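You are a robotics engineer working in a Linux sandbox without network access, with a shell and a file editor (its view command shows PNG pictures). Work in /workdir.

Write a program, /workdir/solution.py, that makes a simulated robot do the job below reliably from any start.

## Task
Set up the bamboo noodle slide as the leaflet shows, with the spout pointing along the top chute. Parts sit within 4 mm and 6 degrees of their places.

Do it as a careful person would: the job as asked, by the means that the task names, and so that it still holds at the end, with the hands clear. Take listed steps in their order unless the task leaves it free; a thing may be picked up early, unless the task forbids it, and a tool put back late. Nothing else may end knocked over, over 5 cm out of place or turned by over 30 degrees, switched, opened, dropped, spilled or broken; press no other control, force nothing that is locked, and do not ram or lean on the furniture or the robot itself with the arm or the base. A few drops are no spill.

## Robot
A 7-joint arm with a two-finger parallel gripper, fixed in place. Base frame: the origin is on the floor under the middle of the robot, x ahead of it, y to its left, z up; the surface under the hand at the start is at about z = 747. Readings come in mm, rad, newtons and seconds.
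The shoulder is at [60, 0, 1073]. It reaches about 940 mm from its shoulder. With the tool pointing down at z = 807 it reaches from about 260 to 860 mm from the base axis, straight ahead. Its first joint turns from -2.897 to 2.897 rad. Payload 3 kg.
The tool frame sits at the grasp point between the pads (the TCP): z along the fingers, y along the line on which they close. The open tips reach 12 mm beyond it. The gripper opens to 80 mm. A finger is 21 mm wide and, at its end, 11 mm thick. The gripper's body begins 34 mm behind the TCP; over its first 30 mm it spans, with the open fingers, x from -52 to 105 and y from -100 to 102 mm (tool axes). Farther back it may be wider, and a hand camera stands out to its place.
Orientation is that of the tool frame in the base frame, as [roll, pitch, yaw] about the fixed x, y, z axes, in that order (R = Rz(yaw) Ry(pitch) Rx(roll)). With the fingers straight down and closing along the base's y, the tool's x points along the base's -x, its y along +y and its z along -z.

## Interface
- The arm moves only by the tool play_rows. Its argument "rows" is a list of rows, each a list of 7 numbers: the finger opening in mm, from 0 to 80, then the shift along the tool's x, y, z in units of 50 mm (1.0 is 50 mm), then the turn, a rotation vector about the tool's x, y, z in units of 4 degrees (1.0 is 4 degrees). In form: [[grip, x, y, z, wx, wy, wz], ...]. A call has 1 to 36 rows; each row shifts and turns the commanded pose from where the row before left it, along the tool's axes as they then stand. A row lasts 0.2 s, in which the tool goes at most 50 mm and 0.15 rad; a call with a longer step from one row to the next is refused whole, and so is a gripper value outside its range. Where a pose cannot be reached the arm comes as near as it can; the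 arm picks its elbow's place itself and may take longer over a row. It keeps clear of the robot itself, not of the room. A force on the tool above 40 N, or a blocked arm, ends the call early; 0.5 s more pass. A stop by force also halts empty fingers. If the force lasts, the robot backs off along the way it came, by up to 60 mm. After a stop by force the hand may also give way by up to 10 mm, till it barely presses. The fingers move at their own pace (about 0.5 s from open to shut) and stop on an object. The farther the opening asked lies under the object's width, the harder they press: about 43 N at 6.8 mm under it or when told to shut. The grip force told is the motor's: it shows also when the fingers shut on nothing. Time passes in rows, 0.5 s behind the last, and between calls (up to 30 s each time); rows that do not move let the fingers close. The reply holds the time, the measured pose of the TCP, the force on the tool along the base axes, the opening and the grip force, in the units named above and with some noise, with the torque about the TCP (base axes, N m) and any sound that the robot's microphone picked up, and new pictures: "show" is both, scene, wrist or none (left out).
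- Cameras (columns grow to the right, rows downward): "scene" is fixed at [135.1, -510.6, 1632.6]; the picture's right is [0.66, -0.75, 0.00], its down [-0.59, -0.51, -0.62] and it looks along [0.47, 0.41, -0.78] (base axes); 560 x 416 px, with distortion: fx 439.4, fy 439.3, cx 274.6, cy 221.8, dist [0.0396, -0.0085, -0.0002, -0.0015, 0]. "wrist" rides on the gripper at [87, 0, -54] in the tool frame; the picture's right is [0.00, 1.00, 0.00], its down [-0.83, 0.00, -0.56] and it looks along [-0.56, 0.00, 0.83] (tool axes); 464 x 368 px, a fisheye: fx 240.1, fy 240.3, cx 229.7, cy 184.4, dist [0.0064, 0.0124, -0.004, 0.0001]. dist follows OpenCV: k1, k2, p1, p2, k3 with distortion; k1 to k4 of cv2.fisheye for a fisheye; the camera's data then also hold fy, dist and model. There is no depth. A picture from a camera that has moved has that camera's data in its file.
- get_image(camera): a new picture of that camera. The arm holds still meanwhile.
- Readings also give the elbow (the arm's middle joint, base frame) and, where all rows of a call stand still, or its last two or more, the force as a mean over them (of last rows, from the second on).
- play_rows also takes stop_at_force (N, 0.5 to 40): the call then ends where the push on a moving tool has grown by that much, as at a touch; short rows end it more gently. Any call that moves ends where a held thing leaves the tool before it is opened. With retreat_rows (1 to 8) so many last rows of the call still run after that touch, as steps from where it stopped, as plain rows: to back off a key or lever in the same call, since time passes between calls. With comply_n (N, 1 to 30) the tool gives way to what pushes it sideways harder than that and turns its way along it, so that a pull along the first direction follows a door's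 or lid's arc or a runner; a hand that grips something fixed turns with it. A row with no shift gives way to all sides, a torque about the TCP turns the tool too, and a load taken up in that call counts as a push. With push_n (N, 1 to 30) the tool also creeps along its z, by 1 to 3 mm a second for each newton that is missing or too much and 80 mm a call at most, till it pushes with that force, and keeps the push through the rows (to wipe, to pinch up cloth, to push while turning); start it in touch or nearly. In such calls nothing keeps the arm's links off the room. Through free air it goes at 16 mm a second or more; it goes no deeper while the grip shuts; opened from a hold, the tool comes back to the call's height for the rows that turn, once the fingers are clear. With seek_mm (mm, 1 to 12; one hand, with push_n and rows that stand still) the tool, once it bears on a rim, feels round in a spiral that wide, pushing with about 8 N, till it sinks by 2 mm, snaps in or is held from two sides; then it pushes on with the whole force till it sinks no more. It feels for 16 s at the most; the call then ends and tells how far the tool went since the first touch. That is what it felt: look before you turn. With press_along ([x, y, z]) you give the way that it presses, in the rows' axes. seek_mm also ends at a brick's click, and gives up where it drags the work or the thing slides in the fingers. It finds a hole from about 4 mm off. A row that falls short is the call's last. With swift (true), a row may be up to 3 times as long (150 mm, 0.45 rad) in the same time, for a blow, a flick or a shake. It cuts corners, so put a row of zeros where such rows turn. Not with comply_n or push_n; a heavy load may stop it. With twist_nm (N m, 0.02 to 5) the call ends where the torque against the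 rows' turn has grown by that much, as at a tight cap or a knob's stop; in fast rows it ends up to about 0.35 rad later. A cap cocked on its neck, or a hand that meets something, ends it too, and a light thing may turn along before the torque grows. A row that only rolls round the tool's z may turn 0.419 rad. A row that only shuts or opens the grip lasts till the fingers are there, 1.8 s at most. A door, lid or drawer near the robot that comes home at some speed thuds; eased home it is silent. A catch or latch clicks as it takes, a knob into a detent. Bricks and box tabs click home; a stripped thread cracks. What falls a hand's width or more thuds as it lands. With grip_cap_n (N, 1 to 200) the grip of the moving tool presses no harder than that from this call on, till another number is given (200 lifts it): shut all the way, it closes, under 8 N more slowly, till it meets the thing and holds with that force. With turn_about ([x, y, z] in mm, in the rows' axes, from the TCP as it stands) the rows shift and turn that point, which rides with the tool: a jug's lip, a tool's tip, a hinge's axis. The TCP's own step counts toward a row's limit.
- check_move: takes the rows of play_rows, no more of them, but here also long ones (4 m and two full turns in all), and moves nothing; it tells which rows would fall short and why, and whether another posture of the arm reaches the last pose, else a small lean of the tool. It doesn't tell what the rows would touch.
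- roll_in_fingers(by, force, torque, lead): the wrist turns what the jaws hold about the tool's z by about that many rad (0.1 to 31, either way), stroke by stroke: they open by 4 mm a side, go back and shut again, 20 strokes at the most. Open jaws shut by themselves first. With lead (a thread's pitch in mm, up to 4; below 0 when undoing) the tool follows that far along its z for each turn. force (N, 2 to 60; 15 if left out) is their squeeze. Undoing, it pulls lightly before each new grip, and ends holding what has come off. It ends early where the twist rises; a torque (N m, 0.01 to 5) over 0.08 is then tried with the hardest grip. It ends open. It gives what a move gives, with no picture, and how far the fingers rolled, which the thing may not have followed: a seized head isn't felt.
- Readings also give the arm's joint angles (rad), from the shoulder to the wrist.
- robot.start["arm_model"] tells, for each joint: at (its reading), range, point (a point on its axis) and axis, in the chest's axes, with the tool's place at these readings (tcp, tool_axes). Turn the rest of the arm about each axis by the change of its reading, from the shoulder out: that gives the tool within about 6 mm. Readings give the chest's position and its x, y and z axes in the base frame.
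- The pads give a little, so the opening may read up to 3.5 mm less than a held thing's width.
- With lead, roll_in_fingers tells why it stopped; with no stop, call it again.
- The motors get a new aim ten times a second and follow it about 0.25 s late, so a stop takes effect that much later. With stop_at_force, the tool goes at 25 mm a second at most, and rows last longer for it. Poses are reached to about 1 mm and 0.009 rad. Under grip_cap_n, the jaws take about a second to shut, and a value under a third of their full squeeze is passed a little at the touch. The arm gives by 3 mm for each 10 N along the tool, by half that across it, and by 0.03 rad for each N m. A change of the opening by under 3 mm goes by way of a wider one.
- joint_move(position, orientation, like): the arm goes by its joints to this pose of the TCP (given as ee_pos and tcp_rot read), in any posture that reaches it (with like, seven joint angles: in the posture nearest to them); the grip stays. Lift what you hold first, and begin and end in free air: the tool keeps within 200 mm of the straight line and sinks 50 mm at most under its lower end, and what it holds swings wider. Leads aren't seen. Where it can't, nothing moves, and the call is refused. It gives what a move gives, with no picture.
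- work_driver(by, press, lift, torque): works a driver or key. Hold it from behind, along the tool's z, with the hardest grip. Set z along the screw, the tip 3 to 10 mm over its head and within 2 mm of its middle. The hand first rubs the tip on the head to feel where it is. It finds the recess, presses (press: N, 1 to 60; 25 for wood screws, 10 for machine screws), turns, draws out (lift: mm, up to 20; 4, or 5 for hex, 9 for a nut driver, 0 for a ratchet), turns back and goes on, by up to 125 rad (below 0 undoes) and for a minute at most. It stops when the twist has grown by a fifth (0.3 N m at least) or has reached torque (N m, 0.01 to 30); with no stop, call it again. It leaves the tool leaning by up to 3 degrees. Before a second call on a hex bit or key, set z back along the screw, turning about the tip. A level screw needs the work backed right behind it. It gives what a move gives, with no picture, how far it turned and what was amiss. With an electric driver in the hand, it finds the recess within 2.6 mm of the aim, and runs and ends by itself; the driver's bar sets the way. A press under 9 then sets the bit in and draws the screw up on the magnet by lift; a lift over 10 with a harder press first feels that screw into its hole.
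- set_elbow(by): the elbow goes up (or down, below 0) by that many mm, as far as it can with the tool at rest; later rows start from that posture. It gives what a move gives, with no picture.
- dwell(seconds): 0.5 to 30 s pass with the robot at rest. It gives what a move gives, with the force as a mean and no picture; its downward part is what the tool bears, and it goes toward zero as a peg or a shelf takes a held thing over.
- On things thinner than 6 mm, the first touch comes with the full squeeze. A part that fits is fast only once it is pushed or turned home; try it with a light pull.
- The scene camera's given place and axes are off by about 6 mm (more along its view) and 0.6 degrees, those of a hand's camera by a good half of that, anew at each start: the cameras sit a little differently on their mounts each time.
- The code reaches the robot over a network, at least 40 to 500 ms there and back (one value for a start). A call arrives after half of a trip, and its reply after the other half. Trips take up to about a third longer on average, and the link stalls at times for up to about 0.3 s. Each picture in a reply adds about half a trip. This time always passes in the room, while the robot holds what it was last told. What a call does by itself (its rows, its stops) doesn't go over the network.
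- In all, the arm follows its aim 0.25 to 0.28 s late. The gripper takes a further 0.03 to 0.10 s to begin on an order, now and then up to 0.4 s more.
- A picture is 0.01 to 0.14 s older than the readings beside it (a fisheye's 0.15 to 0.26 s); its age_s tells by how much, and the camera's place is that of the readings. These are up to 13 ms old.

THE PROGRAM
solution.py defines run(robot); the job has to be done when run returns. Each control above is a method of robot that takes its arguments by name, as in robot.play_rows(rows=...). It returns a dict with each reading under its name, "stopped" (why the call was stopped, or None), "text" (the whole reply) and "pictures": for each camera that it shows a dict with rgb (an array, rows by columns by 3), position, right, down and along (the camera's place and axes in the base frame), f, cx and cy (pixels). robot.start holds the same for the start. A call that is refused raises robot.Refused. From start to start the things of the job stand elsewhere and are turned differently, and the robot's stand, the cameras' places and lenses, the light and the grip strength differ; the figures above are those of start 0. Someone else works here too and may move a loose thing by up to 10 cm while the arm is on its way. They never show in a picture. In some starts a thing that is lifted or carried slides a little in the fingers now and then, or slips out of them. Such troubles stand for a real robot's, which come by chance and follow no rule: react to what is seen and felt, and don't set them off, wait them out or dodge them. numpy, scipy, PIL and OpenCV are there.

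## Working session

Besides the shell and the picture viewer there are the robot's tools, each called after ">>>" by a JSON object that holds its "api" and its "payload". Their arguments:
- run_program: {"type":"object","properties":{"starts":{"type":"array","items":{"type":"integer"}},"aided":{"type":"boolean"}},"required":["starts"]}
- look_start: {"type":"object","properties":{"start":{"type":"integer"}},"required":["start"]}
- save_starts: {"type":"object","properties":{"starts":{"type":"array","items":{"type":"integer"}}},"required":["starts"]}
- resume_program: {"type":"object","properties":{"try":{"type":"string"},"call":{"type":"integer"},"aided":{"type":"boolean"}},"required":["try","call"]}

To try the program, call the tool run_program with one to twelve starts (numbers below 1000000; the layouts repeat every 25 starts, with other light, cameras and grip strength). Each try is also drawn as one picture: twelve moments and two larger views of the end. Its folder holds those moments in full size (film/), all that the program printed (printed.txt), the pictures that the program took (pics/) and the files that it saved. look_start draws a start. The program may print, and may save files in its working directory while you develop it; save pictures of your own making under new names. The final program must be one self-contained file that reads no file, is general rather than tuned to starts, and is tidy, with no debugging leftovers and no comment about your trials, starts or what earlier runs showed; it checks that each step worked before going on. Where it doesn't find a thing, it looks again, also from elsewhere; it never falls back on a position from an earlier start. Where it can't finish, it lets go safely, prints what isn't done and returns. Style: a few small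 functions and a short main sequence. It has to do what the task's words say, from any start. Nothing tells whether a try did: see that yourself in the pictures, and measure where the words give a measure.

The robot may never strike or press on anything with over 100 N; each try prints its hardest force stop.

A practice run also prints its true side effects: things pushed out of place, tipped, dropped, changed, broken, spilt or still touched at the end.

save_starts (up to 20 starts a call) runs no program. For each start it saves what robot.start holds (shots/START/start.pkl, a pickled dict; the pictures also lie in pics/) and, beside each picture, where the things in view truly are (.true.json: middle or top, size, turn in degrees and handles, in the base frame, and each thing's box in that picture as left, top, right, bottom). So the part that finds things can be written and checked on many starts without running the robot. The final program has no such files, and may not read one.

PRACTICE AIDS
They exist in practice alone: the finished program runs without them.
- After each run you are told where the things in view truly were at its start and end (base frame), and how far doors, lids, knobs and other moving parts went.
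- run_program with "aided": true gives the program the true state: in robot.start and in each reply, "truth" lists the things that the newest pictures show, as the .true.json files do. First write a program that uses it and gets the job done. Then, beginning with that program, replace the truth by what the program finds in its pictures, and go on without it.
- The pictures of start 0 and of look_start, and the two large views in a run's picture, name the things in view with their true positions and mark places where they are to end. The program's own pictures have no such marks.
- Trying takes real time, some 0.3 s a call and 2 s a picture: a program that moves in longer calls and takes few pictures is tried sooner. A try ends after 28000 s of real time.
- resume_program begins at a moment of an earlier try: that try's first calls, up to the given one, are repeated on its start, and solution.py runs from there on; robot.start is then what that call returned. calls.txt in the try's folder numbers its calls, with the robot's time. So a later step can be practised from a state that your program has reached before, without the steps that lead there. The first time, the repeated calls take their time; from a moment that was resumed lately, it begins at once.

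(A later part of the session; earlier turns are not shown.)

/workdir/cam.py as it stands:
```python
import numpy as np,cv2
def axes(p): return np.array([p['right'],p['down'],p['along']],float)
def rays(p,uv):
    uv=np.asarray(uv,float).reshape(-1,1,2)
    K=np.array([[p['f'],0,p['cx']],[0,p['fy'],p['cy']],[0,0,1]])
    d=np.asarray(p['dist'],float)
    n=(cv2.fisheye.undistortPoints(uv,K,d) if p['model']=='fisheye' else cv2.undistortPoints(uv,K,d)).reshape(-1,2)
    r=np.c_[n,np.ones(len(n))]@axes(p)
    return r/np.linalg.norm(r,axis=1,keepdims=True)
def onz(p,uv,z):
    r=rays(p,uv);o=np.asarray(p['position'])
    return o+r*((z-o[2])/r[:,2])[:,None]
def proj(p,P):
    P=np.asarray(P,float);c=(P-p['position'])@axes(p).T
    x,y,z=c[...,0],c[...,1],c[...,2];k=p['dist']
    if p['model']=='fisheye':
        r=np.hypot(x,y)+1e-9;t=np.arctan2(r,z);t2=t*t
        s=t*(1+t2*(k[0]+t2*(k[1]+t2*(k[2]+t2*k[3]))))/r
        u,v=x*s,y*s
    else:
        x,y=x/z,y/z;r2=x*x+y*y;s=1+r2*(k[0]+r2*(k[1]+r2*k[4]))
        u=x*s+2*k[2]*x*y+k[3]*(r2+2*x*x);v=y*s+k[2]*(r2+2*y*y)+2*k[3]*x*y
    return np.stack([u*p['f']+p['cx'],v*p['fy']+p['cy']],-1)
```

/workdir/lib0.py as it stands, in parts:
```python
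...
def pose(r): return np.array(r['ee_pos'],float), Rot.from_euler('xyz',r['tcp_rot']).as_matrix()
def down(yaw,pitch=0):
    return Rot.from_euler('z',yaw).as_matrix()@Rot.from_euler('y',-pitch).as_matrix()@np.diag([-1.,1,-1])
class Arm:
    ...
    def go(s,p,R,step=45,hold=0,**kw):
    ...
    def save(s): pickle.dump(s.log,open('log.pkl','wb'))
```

>>> {"api": "run_program", "payload": {"starts": [0], "aided": true}}

```text
start 0: the program ran to its end; ended at 141 s after 74 calls; force stops 0; side effects: none; picture: runs/006_start0/film.png
truly, at the start (base frame, mm): socket board middle [591.0, 0.0, 760.0], turned -90.0 degrees; shortest bamboo post middle [861.0, 4.0, 782.0], turned -39.0 degrees; shortest bamboo post middle [776.0, -233.0, 782.0], turned -169.0 degrees; short bamboo post middle [759.0, 0.0, 809.0], turned -90.0 degrees; short bamboo post middle [760.0, -168.0, 809.0], turned -90.0 degrees; tall bamboo post middle [758.0, 168.0, 832.0], turned -90.0 degrees; tall bamboo post middle [759.0, -56.0, 832.0], turned -90.0 degrees; tallest bamboo post middle [759.0, 56.0, 857.0], turned -90.0 degrees; long bamboo chute middle [581.0, 264.0, 777.0], turned 2.0 degrees; short bamboo chute middle [608.0, 343.0, 776.0], turned -180.0 degrees; long bamboo chute middle [660.0, 414.0, 777.0], turned 179.0 degrees; bamboo dipping cup middle [768.0, -383.0, 774.0], turned -85.0 degrees; bamboo dipping cup middle [620.0, -421.0, 774.0], turned 9.0 degrees; bamboo spout cup middle [498.0, -430.0, 786.0], turned -83.0 degrees; small cedar tub middle [521.0, -293.0, 772.0], turned -114.0 degrees; woven noodle sieve middle [678.0, -278.0, 768.0], turned -93.0 degrees
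truly, at the end (base frame, mm): socket board middle [591.0, 0.0, 760.0], turned -90.0 degrees; shortest bamboo post middle [776.0, -233.0, 782.0], turned -169.0 degrees; short bamboo post middle [760.0, -168.0, 809.0], turned -90.0 degrees; tallest bamboo post middle [758.0, 56.0, 857.0], turned -95.0 degrees; long bamboo chute middle [581.0, 264.0, 777.0], turned 2.0 degrees; short bamboo chute middle [608.0, 343.0, 776.0], turned -180.0 degrees; long bamboo chute middle [660.0, 414.0, 777.0], turned 179.0 degrees; bamboo dipping cup middle [768.0, -383.0, 774.0], turned -85.0 degrees; bamboo dipping cup middle [620.0, -421.0, 774.0], turned 9.0 degrees; bamboo spout cup middle [498.0, -430.0, 786.0], turned -83.0 degrees; small cedar tub middle [521.0, -293.0, 772.0], turned -114.0 degrees; woven noodle sieve middle [678.0, -278.0, 768.0], turned -93.0 degrees; post holder middle [759.0, 0.0, 757.0], turned -90.0 degrees; leaflet middle [918.0, -351.0, 880.0], turned -92.0 degrees
0. ] err [0.5 2.1 0.2] [ 0.26 -0.08  0.19] None [0.4, 0.5, -1.0] t 85.6
go [590.  308.3 909.7] err [ 0.9  2.2 -0.7] [0.09 0.28 0.16] None [-0.2, 0.5, 1.0] t 87.3
go [590.9 310.5 960. ] err [-0.5  0.3 -1.5] [0. 0. 0.] None [0.4, -0.4, -0.4] t 88.9
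go [620.  391.3 960. ] err [-0.8  0.1  0. ] [-0.2  -0.18 -0.26] None [0.4, 0.7, 0.6] t 90.2
go [620.  391.3 889.7] err [2.  1.5 0.4] [-0.02  0.18  0.16] None [-0.7, -0.8, -0.8] t 92.0
go [622.  392.8 960. ] err [-1.6 -0.3  2.1] [0.23 0.   0.  ] None [-0.2, 0.0, 0.8] t 93.6
go [467. 264. 960.] err [-1.8 -3.7 -1.6] [-0.32 -0.4  -0.49] None [0.4, 0.2, -0.2] t 97.0
go [467. 264. 816.] err [2.8 1.6 1.7] [-0.03  0.11  0.21] None [-0.4, 0.5, -0.5] t 99.1
go [469.8 265.6 960. ] err [0.3 0.2 0.9] [ 0.   -0.11  0.  ] None [-0.7, 0.0, -0.6] t 101.0
go [487. 343. 960.] err [-3.7  2.3  0.5] [-0.21  0.11  0.21] None [-0.4, 0.3, -0.7] t 102.4
go [487. 343. 826.] err [ 1.1  0.2 -1. ] [0.21 0.23 0.21] None [1.6, 0.0, -0.4] t 104.3
go [ 480  200 1050] err [ 0.8 -4.6 -4.3] [ 0.61 -0.17 -0.2 ] None [0.7, -0.4, -0.7] t 106.7
go [480.8 195.4 960. ] err [ 0.5 -0.4  3.9] [-0.17  0.12 -0.  ] None [0.3, -0.2, 1.4] t 108.1
go [ 506.3 -293.   960. ] err [-1.9  2.8  0.5] [-0.09  0.08  0.22] None [-0.2, -0.1, -0.1] t 111.4
go [ 506.3 -293.   861.7] err [ 0.5 -2.8  1.9] [-0.32 -0.03  0.09] None [0.5, 0.8, -0.9] t 113.3
go [ 506.8 -295.8  960. ] err [-0.2 -0.4  1.1] [-0.11 -0.06  0.02] None [0.3, -0.3, -0.5] t 115.2
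go [ 666.3 -278.   960. ] err [ 0.8 -1.2 -2.8] [ 0.09  0.08 -0.05] None [0.0, 0.6, -0.6] t 117.8
go [ 666.3 -278.   861.7] err [-0.4 -1.8  1.3] [ 0.09  0.08 -0.05] None [0.8, 0.4, -0.2] t 119.7
go [ 665.9 -279.8  960. ] err [-1.2  0.9 -1.7] [-0.   -0.06  0.  ] None [-0.7, 0.2, -0.4] t 121.5
go [ 486.3 -430.   960. ] err [3.5 3.2 0.1] [ 0.09  0.08 -0.05] None [-0.6, -0.9, 0.1] t 124.4
go [ 486.3 -430.   861.7] err [-3.   0.7 -0.3] [ 0.2  -0.26 -0.13] None [0.3, 0.1, 0.7] t 127.2
go [ 483.3 -429.3  960. ] err [ 1.5 -1.2 -0.1] [0. 0. 0.] None [0.0, 0.1, -0.6] t 129.0
go [ 500.1 -387.   960. ] err [-0.9  1.2  0.4] [-0.17  0.09 -0.26] None [1.0, 0.5, 0.0] t 132.4
go [ 500.1 -387.   846. ] err [-1.5 -0.3  1.7] [-0.11  0.09 -0.03] None [-0.4, -0.2, 0.1] t 134.4
go [ 498.6 -387.3  960. ] err [-2.7  1.1  3.1] [-0.06 -0.13  0.11] None [0.1, 0.5, 0.3] t 136.1
go [ 591.1 -215.1  960. ] err [ 2.  -2.4 -3.6] [-0.03 -0.09 -0.02] None [0.5, -0.1, 1.2] t 138.4
go [ 591.1 -215.1  841.9] err [0.7 0.2 1.4] [0.2  0.09 0.06] None [0.0, -0.1, 0.5] t 140.4
```

```bash
cd /workdir; head -38 runs/006_start0/printed.txt | cut -c1-120; cat > mont.py <<'E'
import pickle,cv2,numpy as np,sys
L=pickle.load(open(sys.argv[1]+'/log.pkl','rb'))
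sc=float(sys.argv[2]);nc=int(sys.argv[3]);idx=[int(i) for i in sys.argv[4:]] or range(len(L))
ims=[]
for i in idx:
    im=cv2.resize(L[i]['pictures']['wrist']['rgb'][::-1,::-1,::-1],None,fx=sc,fy=sc,interpolation=cv2.INTER_CUBIC)
    cv2.putText(im,str(i),(5,25),0,.8,(0,255,255),2);ims.append(im)
while len(ims)%nc: ims.append(ims[0]*0)
cv2.imwrite('v/a.png',np.vstack([np.hstack(ims[i:i+nc]) for i in range(0,len(ims),nc)]))
E
python3 mont.py runs/006_start0 0.9 4
```

```text
go [ 480    0 1080] err [-1.7  0.9 -3.5] [ 0.02 -0.   -0.02] None [-0.4, 0.2, -0.9] t 2.8
go [ 480    0 1080] err [0.8 1.1 0.9] [ 0.02 -0.   -0.02] None [-0.3, -0.7, -0.1] t 4.2
go [ 480    0 1080] err [-0.2 -1.9  0. ] [ 0.02 -0.   -0.02] None [-0.1, -0.4, 0.0] t 5.4
go [ 480    0 1080] err [ 0.5 -1.1  0.9] [ 0.02 -0.   -0.02] None [-0.5, -1.3, -0.4] t 6.7
[480.5, -1.1, 1080.9] 7.8
[480.5, -1.1, 1080.9] 9.0
[480.4, -1.0, 1081.9] 10.2
[480.5, -1.0, 1081.8] 11.3
[480.5, -1.0, 1081.8] 12.5
[479.8, -0.4, 1082.1] 13.7
[478.6, -0.4, 1082.7] 14.9
[478.3, -0.9, 1082.4] 16.1
[478.3, -0.9, 1082.4] 17.3
[479.9, -0.8, 1082.5] 18.5
[480.3, -0.4, 1082.6] 19.6
[480.4, -0.4, 1082.7] 20.8
[481.2, -1.1, 1082.3] 22.1
[481.1, -1.1, 1082.4] 23.2
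[481.3, -1.1, 1081.5] 24.4
[481.7, -0.5, 1081.6] 25.6
[481.8, -0.5, 1080.5] 26.7
[481.8, -0.5, 1080.5] 27.9
[481.8, -0.5, 1080.5] 29.1
[481.8, -0.5, 1080.5] 30.3
[481.8, -0.5, 1080.5] 31.4
[481.9, -0.3, 1081.8] 32.6
go [608.3   0.  959.7] err [-0.2 -0.5  0.3] [-0.08 -0.21  0.25] None [0.5, -0.3, 0.1] t 34.7
go [603.9  46.6 959.7] err [-0.8  0.8  1.7] [-0.1   0.37 -0.27] None [-0.7, -0.4, 0.0] t 38.4
go [603.9 -46.6 959.7] err [ 1.  -1.3 -0.6] [ 0.41 -0.12  0.06] None [-0.3, -0.3, 0.2] t 43.7
go [ 616.  -110.   874.3] err [ 1.6 -0.2 -0.5] [-0.19 -0.08 -0.06] None [-0.5, -0.6, 0.1] t 47.3
go [616.    0.  874.3] err [-0.9  2.8 -2. ] [ 0.02  0.21 -0.03] None [-0.4, -0.1, 0.2] t 49.4
go [616.  110.  874.3] err [1.5 1.4 1.3] [ 0.08 -0.19  0.17] None [0.3, 0.0, -0.7] t 51.8
go [576.3 100.  831.7] err [ 0.1 -3.7  1.3] [-0.32 -0.09  0.09] None [0.6, -0.3, -0.2] t 53.9
go [ 576.3 -100.   831.7] err [-3.8  1.8 -0.3] [ 0.2   0.31 -0.13] None [-0.6, -0.6, -0.7] t 56.5
go [ 676.3 -130.   831.7] err [-1.8 -1.  -0.9] [-0.09  0.08 -0.19] None [-0.3, 0.3, 0.0] t 58.6
go [676.3 130.  831.7] err [1.7 1.5 1.7] [ 0.09 -0.43  0.19] None [-0.1, 0.1, -0.6] t 61.4
go [ 520  100 1000] err [ 0.5 -2.7 -2.5] [0.02 0.11 0.09] None [1.1, 0.4, -0.7] t 63.8
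go [520.5  97.3 960. ] err [-2.1 -0.2  2.3] [-0.05  0.17  0.  ] None [-0.2, -0.3, 0.7] t 64.9
```

View /workdir/v/a.png

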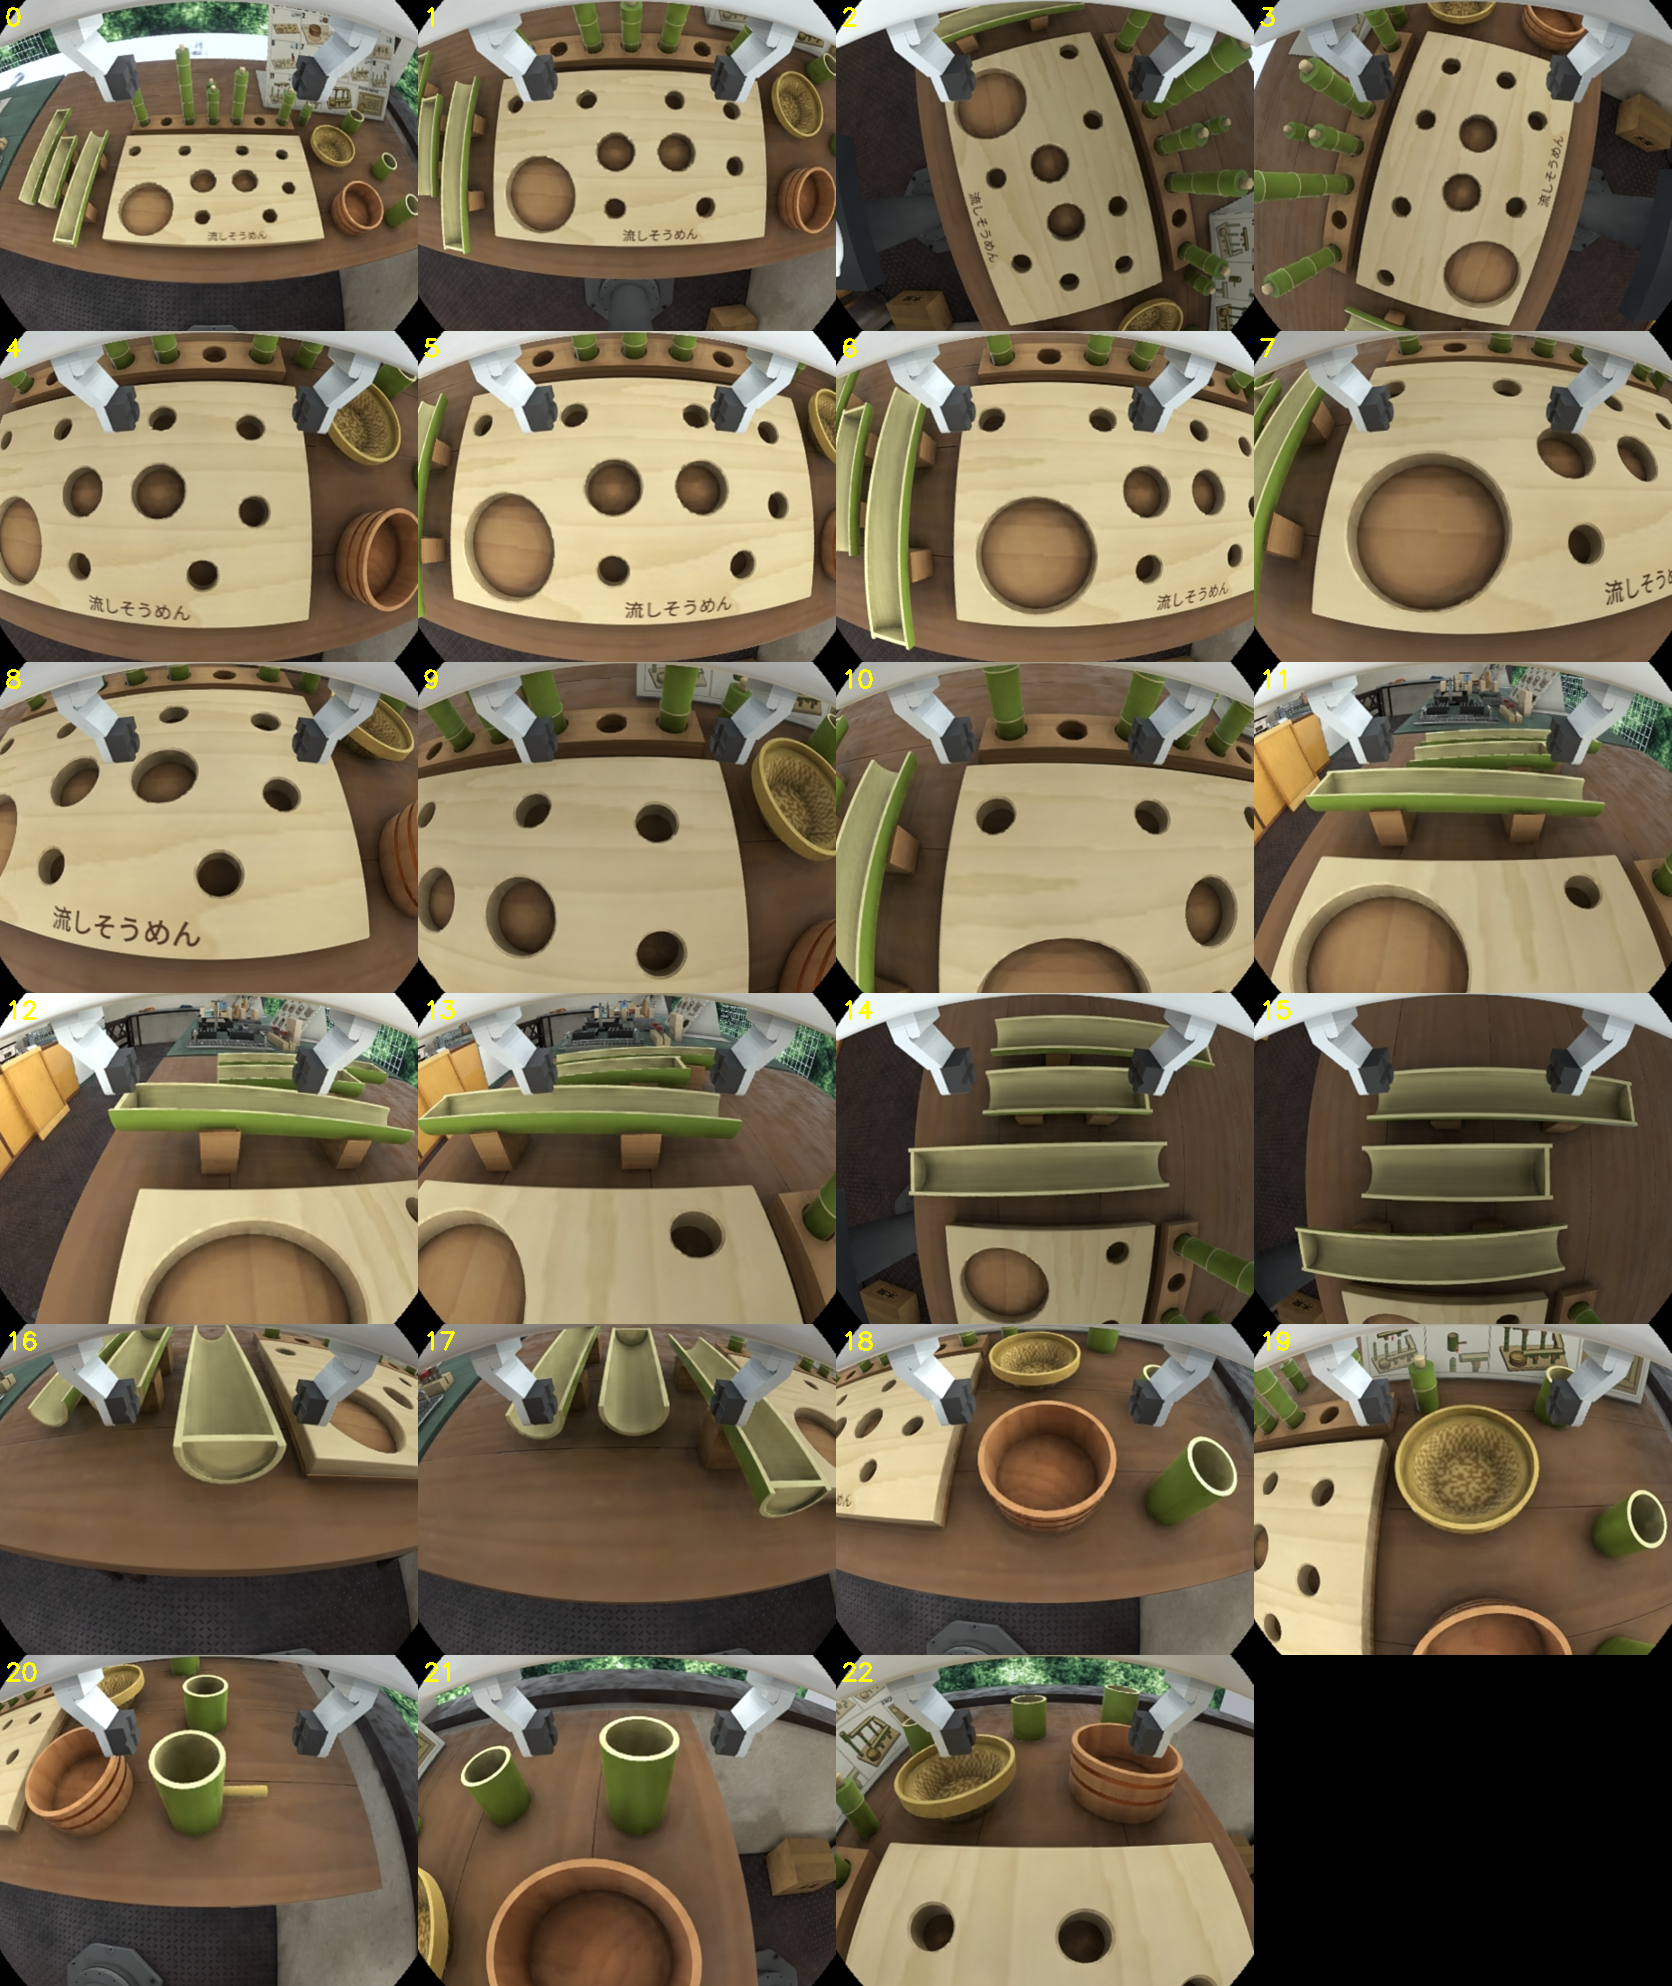

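```bash
cd /workdir; cat > fitb.py <<'E'
import pickle,cv2,numpy as np
from cam import *
from scipy.optimize import least_squares
from scipy.spatial.transform import Rotation as Rot
from scipy.ndimage import map_coordinates,gaussian_filter
L=pickle.load(open('runs/006_start0/log.pkl','rb'))
P=[r['pictures']['wrist'] for r in L]
def corr(p,m):
    A=axes(p);q=dict(p);q['position']=p['position']+m[:3]@A
    B=Rot.from_rotvec(m[3:6]/200).as_matrix()@A
    q['right'],q['down'],q['along']=B;return q
def w(b,xy,z):
    a=np.radians(b[2]);xy=np.asarray(xy,float)
    return np.c_[b[0]+xy[:,0]*np.cos(a)-xy[:,1]*np.sin(a),b[1]+xy[:,0]*np.sin(a)+xy[:,1]*np.cos(a),np.broadcast_to(z,len(xy))]
if __name__=='__main__':
  g=np.stack(np.meshgrid(np.arange(-220,220,.5),np.arange(220,-140,-.5)),-1)
  out=[]
  for i in (1,5):
    uv=proj(P[i],w([591,0,-90],g.reshape(-1,2),773)).reshape(*g.shape).astype('f4')
    out.append(cv2.remap(P[i]['rgb'][:,:,::-1],uv[...,0],uv[...,1],cv2.INTER_CUBIC))
  cv2.imwrite('v/a.png',np.hstack(out))
E
python3 fitb.py
```

```text
(no output)
```

View /workdir/v/a.png

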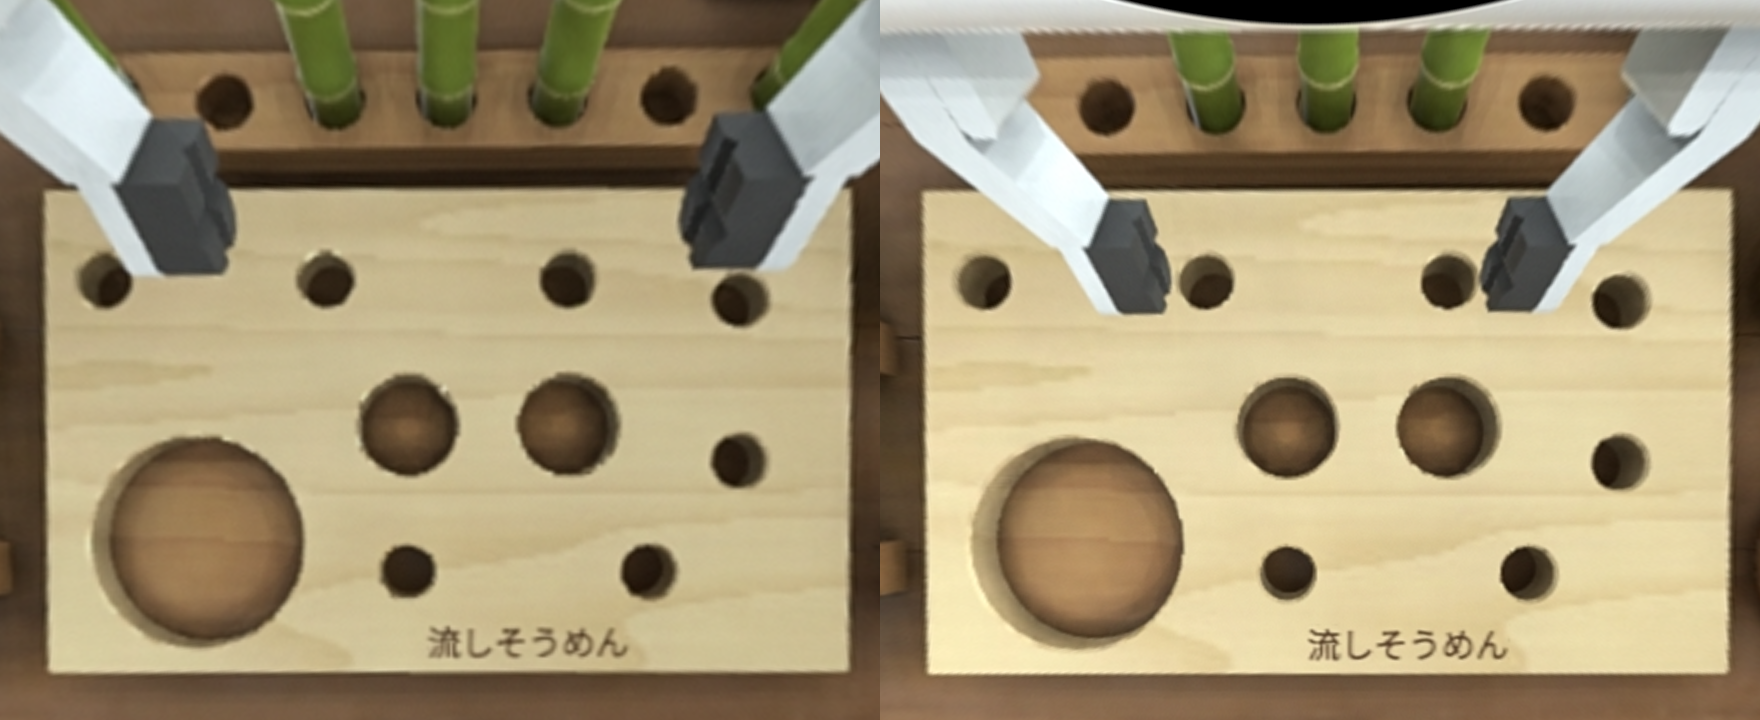

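```bash
cd /workdir; cat > fitb2.py <<'E'
from fitb import *
H=np.array([[-170,75,14],[-60,75,14],[60,75,14],[146,65,14],[146,-15,14],[-20,-70,14],[100,-70,14],[-20,2,25],[60,2,25],[-125,-55,53]],float)
def model(H,sz):
    pts=[];nr=[]
    for x,y,r in H:
        a=np.linspace(0,2*np.pi,24 if r<30 else 48,endpoint=False);n=np.c_[np.cos(a),np.sin(a)]
        pts.append([x,y]+r*n);nr.append(n)
    for sgn in(1,-1):
        t=np.linspace(-.95,.95,40)
        pts.append(np.c_[t*sz[0],t*0+sgn*sz[1]]);nr.append(np.tile([0,-sgn],(40,1)))
        pts.append(np.c_[t*0+sgn*sz[0],t*sz[1]]);nr.append(np.tile([-sgn,0],(40,1)))
    return np.vstack(pts),np.vstack(nr)
idx=list(range(14))+[22]
G={i:gaussian_filter(P[i]['rgb'][...,:2].mean(2),.6) for i in idx}
x=np.r_[591,0,-90,np.zeros(6),H.ravel(),200,120,773]
def pj(x,i,off=0):
    pts,nr=model(x[9:39].reshape(-1,3),x[39:41])
    return proj(corr(P[i],x[3:9]),w(x[:3],pts+nr*off,x[41]))
for it,rng in enumerate((8,6,4,2,1.5,1.5)):
    obs={}
    for i in idx:
        uv=pj(x,i);n=pj(x,i,.5)-uv
        pts,nr=model(x[9:39].reshape(-1,3),x[39:41])
        t=proj(corr(P[i],x[3:9]),w(x[:3],pts+nr[:,::-1]*[1,-1]*.5,x[41]))-uv
        m=t[:,::-1]*[1,-1];m/=np.linalg.norm(m,axis=1,keepdims=True);m*=np.sign((m*n).sum(1))[:,None]
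        s=np.arange(-rng-1,rng+1.01,.1)
        q=uv[:,None]+m[:,None]*s[:,None]
        f=lambda q:map_coordinates(G[i],[q[...,1],q[...,0]],order=3,mode='nearest')
        a,b=f(q+m[:,None]*.7),f(q-m[:,None]*.7)
        out=f(q+m[:,None]*2.5)
        g=(a-b)*(out>150)
        k=g.argmax(1);ok=(g.max(1)>12)&(k>3)&(k<len(s)-4)&(uv[:,0]>10)&(uv[:,0]<454)&(uv[:,1]>10)&(uv[:,1]<330)&~((uv[:,1]>245)&(abs(abs(uv[:,0]-230)-125)<60))
        obs[i]=(uv+m*s[k][:,None],m,ok)
    free=np.arange(9) if it<2 else np.arange(42)
    def res(z):
        y=x.copy();y[free]=z
        return np.concatenate([(((pj(y,i)-o)*m).sum(1))[ok] for i,(o,m,ok) in obs.items()])
    r=least_squares(res,x[free],loss='cauchy',f_scale=.5);x[free]=r.x
    print(it,np.median(abs(r.fun)),len(r.fun),np.round(x[:9],2))
print(np.round(x[9:39].reshape(-1,3),2),x[39:])
for i,(o,m,ok) in obs.items():
    e=((pj(x,i)-o)*m).sum(1)[ok];sh=least_squares(lambda d:e-m[ok]@d,[0,0],loss='cauchy',f_scale=.5).x
    print(i,np.round(np.median(abs(e)),2),np.round(sh,2))
np.save('mount0.npy',x[3:9])
E
python3 fitb2.py
```

```text
0 0.4697809590345996 3360 [ 5.9265e+02  3.9000e-01 -9.0080e+01  3.2000e+00  1.6000e-01  9.8000e-01
 -1.8400e+00 -4.5000e-01 -6.7000e-01]
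1 0.3992205340643633 3355 [ 5.926e+02  2.700e-01 -9.005e+01  2.900e+00 -7.000e-02  9.400e-01
 -1.700e+00 -5.400e-01 -6.000e-01]
2 0.21856101518809834 3354 [ 5.9219e+02  5.4000e-01 -9.0070e+01  3.0800e+00 -1.3000e+00  2.0900e+00
 -1.2800e+00 -5.6000e-01 -6.2000e-01]
3 0.20207971162788593 3318 [ 5.9219e+02  5.4000e-01 -9.0070e+01  3.0700e+00 -1.3000e+00  2.1000e+00
 -1.2800e+00 -5.7000e-01 -6.2000e-01]
4 0.20185161396294937 3301 [ 5.922e+02  5.400e-01 -9.007e+01  3.070e+00 -1.290e+00  2.090e+00
 -1.280e+00 -5.700e-01 -6.200e-01]
5 0.20064659539240048 3301 [ 5.922e+02  5.400e-01 -9.007e+01  3.070e+00 -1.290e+00  2.090e+00
 -1.280e+00 -5.700e-01 -6.200e-01]
[[-169.68   74.84   13.34]
 [ -59.92   74.87   13.29]
 [  60.02   75.01   13.46]
 [ 145.11   64.88   13.46]
 [ 145.05  -15.04   13.48]
 [ -19.95  -70.06   13.35]
 [  99.91  -70.14   13.39]
 [ -19.93    2.95   24.8 ]
 [  60.03    2.86   24.9 ]
 [-124.8   -54.97   52.94]] [199.82056837 120.1521831  771.64076578]
0 0.1 [ 0.03 -0.01]
1 0.3 [ 0.18 -0.25]
2 0.3 [-0.11  0.38]
3 0.2 [0.23 0.12]
4 0.2 [-0.02  0.05]
5 0.2 [-0.  -0.2]
6 0.11 [-0.03  0.05]
7 0.29 [-0.24 -0.14]
8 0.3 [-0.31  0.23]
9 0.31 [-0.15 -0.52]
10 0.32 [ 0.62 -0.01]
11 0.19 [-0.16 -0.15]
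12 0.1 [-0.29  0.01]
13 0.21 [0.05 0.2 ]
22 0.16 [0.01 0.07]
```

```bash
cd /workdir; cat lib0.py > solution.py; cat >> solution.py <<'E'
def run(robot):
    a=Arm(robot)
    p=robot.start['pictures']['scene']
    c=p['position']+p['along']*330
    def show(P,yaw,w,dz=0):
        R=down(yaw)
        a.grip=w
        a.go([P[0],P[1],1080],R)
        a.go(np.array(P)+[0,0,60],R,hold=1,show='wrist')
        a.go(P,R);a.go(P,R)
        a.grip=0
        a.last=robot.play_rows(rows=[[0,0,0,0,0,0,0]]*3,show='wrist');a.log.append(a.last)
        print('width',a.last['gripper_width'],a.last['finger_force'])
        a.go([P[0],P[1],1100],R,hold=3,show='wrist');print(a.last['mean force'])
        q=a.last['joint angles']
        a.go([450,100,1200],down(0))
        for z in ([.45,-.85,.3],[.9,-.3,-.1]):
            z=np.array(z)/np.linalg.norm(z);y=np.cross(z,[0,0,-1]);y/=np.linalg.norm(y);Rs=np.c_[np.cross(y,z),y,z]
            try:
                a.last=robot.joint_move(position=list(c-z*(30+dz)),orientation=list(Rot.from_matrix(Rs).as_euler('xyz')))
                a.go(*pose(a.last),hold=1,show='scene')
            except robot.Refused as e: print(e)
        a.last=robot.joint_move(position=[P[0],P[1],1120],orientation=list(Rot.from_matrix(R).as_euler('xyz')),like=q)
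        a.go(np.array(P)+[0,0,20],R);a.go(np.array(P)+[0,0,20],R)
        a.go(np.array(P)+[0,0,-2],R,stop_at_force=6)
        a.grip=w
        a.last=robot.play_rows(rows=[[w,0,0,0,0,0,0]]*3)
        a.go([P[0],P[1],1080],R)
    show([98,610,795],np.radians(45),66)
    show([584,49,805],np.radians(0),70)
    show([717,212,795],np.radians(0),50)
    show([552,280-52,779],np.radians(0),30)
    a.save()
E
```

```text
(no output)
```

>>> {"api": "run_program", "payload": {"starts": [5], "aided": true}}

```text
start 5: the program ran to its end; ended at 161 s after 68 calls; force stops 0; side effects: none; picture: runs/007_start5/film.png
truly, at the start (base frame, mm): socket board middle [251.0, 416.0, 760.0], turned -42.0 degrees; shortest bamboo post middle [347.0, 726.0, 782.0], turned -105.0 degrees; shortest bamboo post middle [717.0, 212.0, 782.0], turned 65.0 degrees; short bamboo post middle [413.0, 547.0, 809.0], turned -44.0 degrees; short bamboo post middle [533.0, 430.0, 809.0], turned -44.0 degrees; tall bamboo post middle [293.0, 665.0, 832.0], turned -44.0 degrees; tall bamboo post middle [453.0, 508.0, 832.0], turned -44.0 degrees; tallest bamboo post middle [373.0, 586.0, 857.0], turned -44.0 degrees; long bamboo chute middle [98.0, 610.0, 777.0], turned 45.0 degrees; short bamboo chute middle [-6.0, 655.0, 776.0], turned -129.0 degrees; long bamboo chute middle [-68.0, 757.0, 777.0], turned -138.0 degrees; bamboo dipping cup middle [620.0, 158.0, 774.0], turned 117.0 degrees; bamboo dipping cup middle [670.0, 336.0, 774.0], turned 43.0 degrees; bamboo spout cup middle [584.0, 49.0, 786.0], turned -6.0 degrees; small cedar tub middle [428.0, 144.0, 772.0], turned -67.0 degrees; woven noodle sieve middle [552.0, 280.0, 768.0], turned -36.0 degrees
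truly, at the end (base frame, mm): socket board middle [251.0, 416.0, 760.0], turned -42.0 degrees; shortest bamboo post middle [347.0, 726.0, 782.0], turned -105.0 degrees; shortest bamboo post middle [716.0, 212.0, 782.0], turned 65.0 degrees; short bamboo post middle [413.0, 547.0, 809.0], turned -44.0 degrees; short bamboo post middle [533.0, 430.0, 809.0], turned -44.0 degrees; tall bamboo post middle [293.0, 665.0, 832.0], turned -44.0 degrees; tall bamboo post middle [453.0, 508.0, 832.0], turned -44.0 degrees; tallest bamboo post middle [373.0, 586.0, 857.0], turned -44.0 degrees; long bamboo chute middle [98.0, 610.0, 777.0], turned 45.0 degrees; short bamboo chute middle [-6.0, 655.0, 776.0], turned -129.0 degrees; long bamboo chute middle [-68.0, 757.0, 777.0], turned -138.0 degrees; bamboo dipping cup middle [620.0, 158.0, 774.0], turned 117.0 degrees; bamboo dipping cup middle [670.0, 336.0, 774.0], turned 43.0 degrees; bamboo spout cup middle [523.0, 18.0, 786.0], turned -120.0 degrees; small cedar tub middle [428.0, 144.0, 772.0], turned -67.0 degrees; woven noodle sieve middle [553.0, 276.0, 768.0], turned -35.0 degrees
7  212 1080] err [ 0.2  1.1 -0.6] [-0.03 -0.    0.02] None [0.4, 0.2, 0.3] t 83.8
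go [717 212 855] err [-1.   1.9  2.9] [-0.03 -0.    0.02] None [0.3, -0.6, 0.0] t 86.6
go [717 212 795] err [-0.3  0.6 -2.2] [-0.03 -0.    0.02] None [0.5, -0.9, -0.1] t 88.3
go [717 212 795] err [ 0.  -0.3  0. ] [-0.03 -0.    0.02] None [0.3, 0.2, 0.8] t 89.3
width 24.5 39.9
go [ 717  212 1100] err [ 1.  -2.3 -1.1] [-0.03 -0.    0.02] None [-0.2, 0.3, 0.2] t 94.2
[-0.26, -0.04, 0.03]
go [ 450  100 1200] err [0.4 1.2 1.8] [-0.03 -0.    0.02] None [-0.6, -0.1, -0.1] t 96.8
go [ 601.9  -81.5 1202.1] err [ 0.  -0.2  0. ] [-0.01  0.02 -0.06] None [-0.7, -0.9, 0.0] t 102.6
go [ 586.7  -97.7 1214. ] err [0.1 0.1 0. ] [-0.06 -0.04 -0.11] None [-0.2, -0.3, -0.6] t 106.9
go [717 212 815] err [-2.3 -0.1  1.1] [0.09 0.11 0.32] None [-0.5, 0.4, -0.2] t 114.5
go [717 212 815] err [ 1.  -0.4 -0.2] [-0.44 -0.11 -0.21] None [0.3, 0.5, 0.0] t 115.6
go [717 212 793] err [-0.4  0.2  1.9] [ 0.09  0.06 -0.21] stopped in row 1: the force on the tool changed by as much as was asked; the commanded pose now lies on the row's line, as far along as the tool got [-0.2, -0.5, 0.5] t 117.7
go [ 717  212 1080] err [ 3.2 -2.6  0.9] [0.09 0.06 0.09] None [-0.2, 0.4, -0.9] t 121.7
go [ 552  228 1080] err [-2.8  2.9 -1.2] [-0.03 -0.11  0.09] None [0.1, 0.4, -0.8] t 123.4
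go [552 228 839] err [-0.3 -0.8 -1.1] [ 0.09  0.11 -0.32] None [0.9, -0.1, 0.2] t 125.8
go [552 228 779] err [ 0.  -1.7 -0.2] [0.09 0.   0.21] None [0.9, -0.2, 0.5] t 127.4
go [552 228 779] err [-0.3  0.5  0.9] [0.09 0.   0.21] None [0.5, 0.1, 0.8] t 128.5
width 14.9 40.2
go [ 552  228 1100] err [ 1.3  5.7 -3.2] [-1.12  0.23 -0.09] None [0.0, 0.0, 0.1] t 133.5
[-0.52, -0.41, 0.21]
go [ 450  100 1200] err [ 1.4 -3.8 -1.1] [ 0.32 -0.11  0.02] None [0.2, 0.1, -0.3] t 135.6
go [ 601.7  -81.4 1201.7] err [ 0.2 -0.1  0.8] [ 0.    0.   -0.11] None [-0.1, 0.8, -0.4] t 141.4
go [ 586.8  -97.1 1214.2] err [0.1 0.  0.1] [-0.01  0.   -0.06] None [-0.3, 0.1, -0.5] t 145.6
go [552 228 799] err [-2.7 -0.8  1.8] [ 0.32  0.23 -0.09] None [0.0, -0.9, 3.7] t 152.7
go [552 228 799] err [0.5 0.2 1.3] [0.09 0.   0.02] None [-1.4, -1.4, 3.4] t 153.9
go [552 228 777] err [1.6 0.5 9.7] [ 0.89 -0.52 -0.09] stopped in row 1: the force on the tool changed by as much as was asked; the commanded pose now lies on the row's line, as far along as the tool got [0.4, -2.5, 5.8] t 155.8
go [ 552  228 1080] err [ 1.2  8.4 -4.7] [-1.52  0.51  0.1 ] None [-0.1, -0.3, -1.1] t 160.6
```

```bash
cd /workdir; grep -A3 width runs/007_start5/printed.txt | cut -c1-100; grep stopped runs/007_start5/printed.txt | cut -c1-70;  python3 - <<'E'
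import pickle,cv2,numpy as np,sys
L=pickle.load(open('runs/007_start5/log.pkl','rb'))
W=[cv2.resize(r['pictures']['wrist']['rgb'][::-1,::-1,::-1],(420,333)) for r in L if 'wrist' in r['pictures']]
S=[cv2.resize(r['pictures']['scene']['rgb'][90:340,130:410,::-1],(420,375),interpolation=cv2.INTER_CUBIC) for r in L if 'scene' in r['pictures']]
print(len(W),len(S))
cv2.imwrite('v/a.png',np.vstack([np.hstack(W[i::3]) for i in range(3)]+[np.hstack(S[i::2]) for i in range(2)]))
for r in L:
    print(r['t'],r['ee_pos'],[(t['name'][:12],t['centre'],t['yaw'],t['tilt']) for t in r['truth'] if np.linalg.norm(np.array(t['centre'])-r['ee_pos'])<75])
E
```

```text
width 46.1 39.7
go [  98  610 1100] err [-0.7 -0.7 -1.1] [ 0.15 -0.1   0.13] None [-0.4, 0.1, -1.1] t 11.8
[0.12, -0.34, -0.27]
go [ 450  100 1200] err [-0.7 -3.5 -1.1] [-0.09 -0.11 -0.09] None [-0.9, 0.1, -0.2] t 15.7
--
width 0.3 29.7
go [ 584   49 1100] err [-1.5  0.1 -0.5] [ 0.02 -0.17 -0.03] None [0.3, -0.3, 0.0] t 55.6
[-0.11, -0.3, 0.84]
go [ 450  100 1200] err [ 0.1  0.6 -2. ] [ 0.02 -0.4  -0.03] None [-0.7, 0.0, -0.3] t 57.5
--
width 24.5 39.9
go [ 717  212 1100] err [ 1.  -2.3 -1.1] [-0.03 -0.    0.02] None [-0.2, 0.3, 0.2] t 94.2
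[-0.26, -0.04, 0.03]
go [ 450  100 1200] err [0.4 1.2 1.8] [-0.03 -0.    0.02] None [-0.6, -0.1, -0.1] t 96.8
--
width 14.9 40.2
go [ 552  228 1100] err [ 1.3  5.7 -3.2] [-1.12  0.23 -0.09] None [0.0, 0.0, 0.1] t 133.5
[-0.52, -0.41, 0.21]
go [ 450  100 1200] err [ 1.4 -3.8 -1.1] [ 0.32 -0.11  0.02] None [0.2, 0.1, -0.3] t 135.6
go [ 98 610 793] err [0.1 0.5 1.4] [0.23 0.39 0.41] stopped in row 1: 
go [717 212 793] err [-0.4  0.2  1.9] [ 0.09  0.06 -0.21] stopped in r
go [552 228 777] err [1.6 0.5 9.7] [ 0.89 -0.52 -0.09] stopped in row 
12 8
4.2 [99.4, 609.0, 857.5] []
8.7 [97.3, 609.9, 794.6] [('long bamboo ', [97.0, 610.0, 777.0], 45.0, 0)]
11.8 [97.3, 609.3, 1098.9] [('long bamboo ', [97.0, 609.0, 1082.0], 45.0, 0)]
21.1 [602.2, -81.4, 1201.7] [('long bamboo ', [610.0, -96.0, 1206.0], 119.0, 107)]
25.4 [587.0, -97.5, 1214.1] [('long bamboo ', [603.0, -103.0, 1212.0], -18.0, 84)]
48.1 [583.6, 49.7, 867.0] []
52.6 [583.8, 49.1, 803.9] [('bamboo spout', [523.0, 18.0, 786.0], -120.0, 0)]
55.6 [582.5, 49.1, 1099.5] []
62.9 [601.8, -81.3, 1202.0] []
67.2 [586.7, -97.7, 1214.1] []
86.6 [716.0, 213.9, 857.9] []
91.1 [716.9, 211.8, 794.8] [('shortest bam', [717.0, 212.0, 782.0], 65.0, 0)]
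94.2 [718.0, 209.7, 1098.9] [('shortest bam', [718.0, 210.0, 1086.0], 65.0, 0)]
102.6 [601.9, -81.7, 1202.1] [('shortest bam', [608.0, -92.0, 1205.0], 36.0, 107)]
106.9 [586.8, -97.6, 1214.0] [('shortest bam', [599.0, -102.0, 1212.0], 69.0, 84)]
125.8 [551.7, 227.2, 837.9] []
130.2 [552.7, 229.2, 782.3] [('woven noodle', [552.0, 276.0, 769.0], -35.0, 1)]
133.5 [553.3, 233.7, 1096.8] [('woven noodle', [553.0, 278.0, 1071.0], -35.0, 15)]
141.4 [601.9, -81.5, 1202.5] [('woven noodle', [653.0, -82.0, 1210.0], 174.0, 106)]
145.6 [586.9, -97.1, 1214.3] [('woven noodle', [625.0, -63.0, 1211.0], -114.0, 84)]
```

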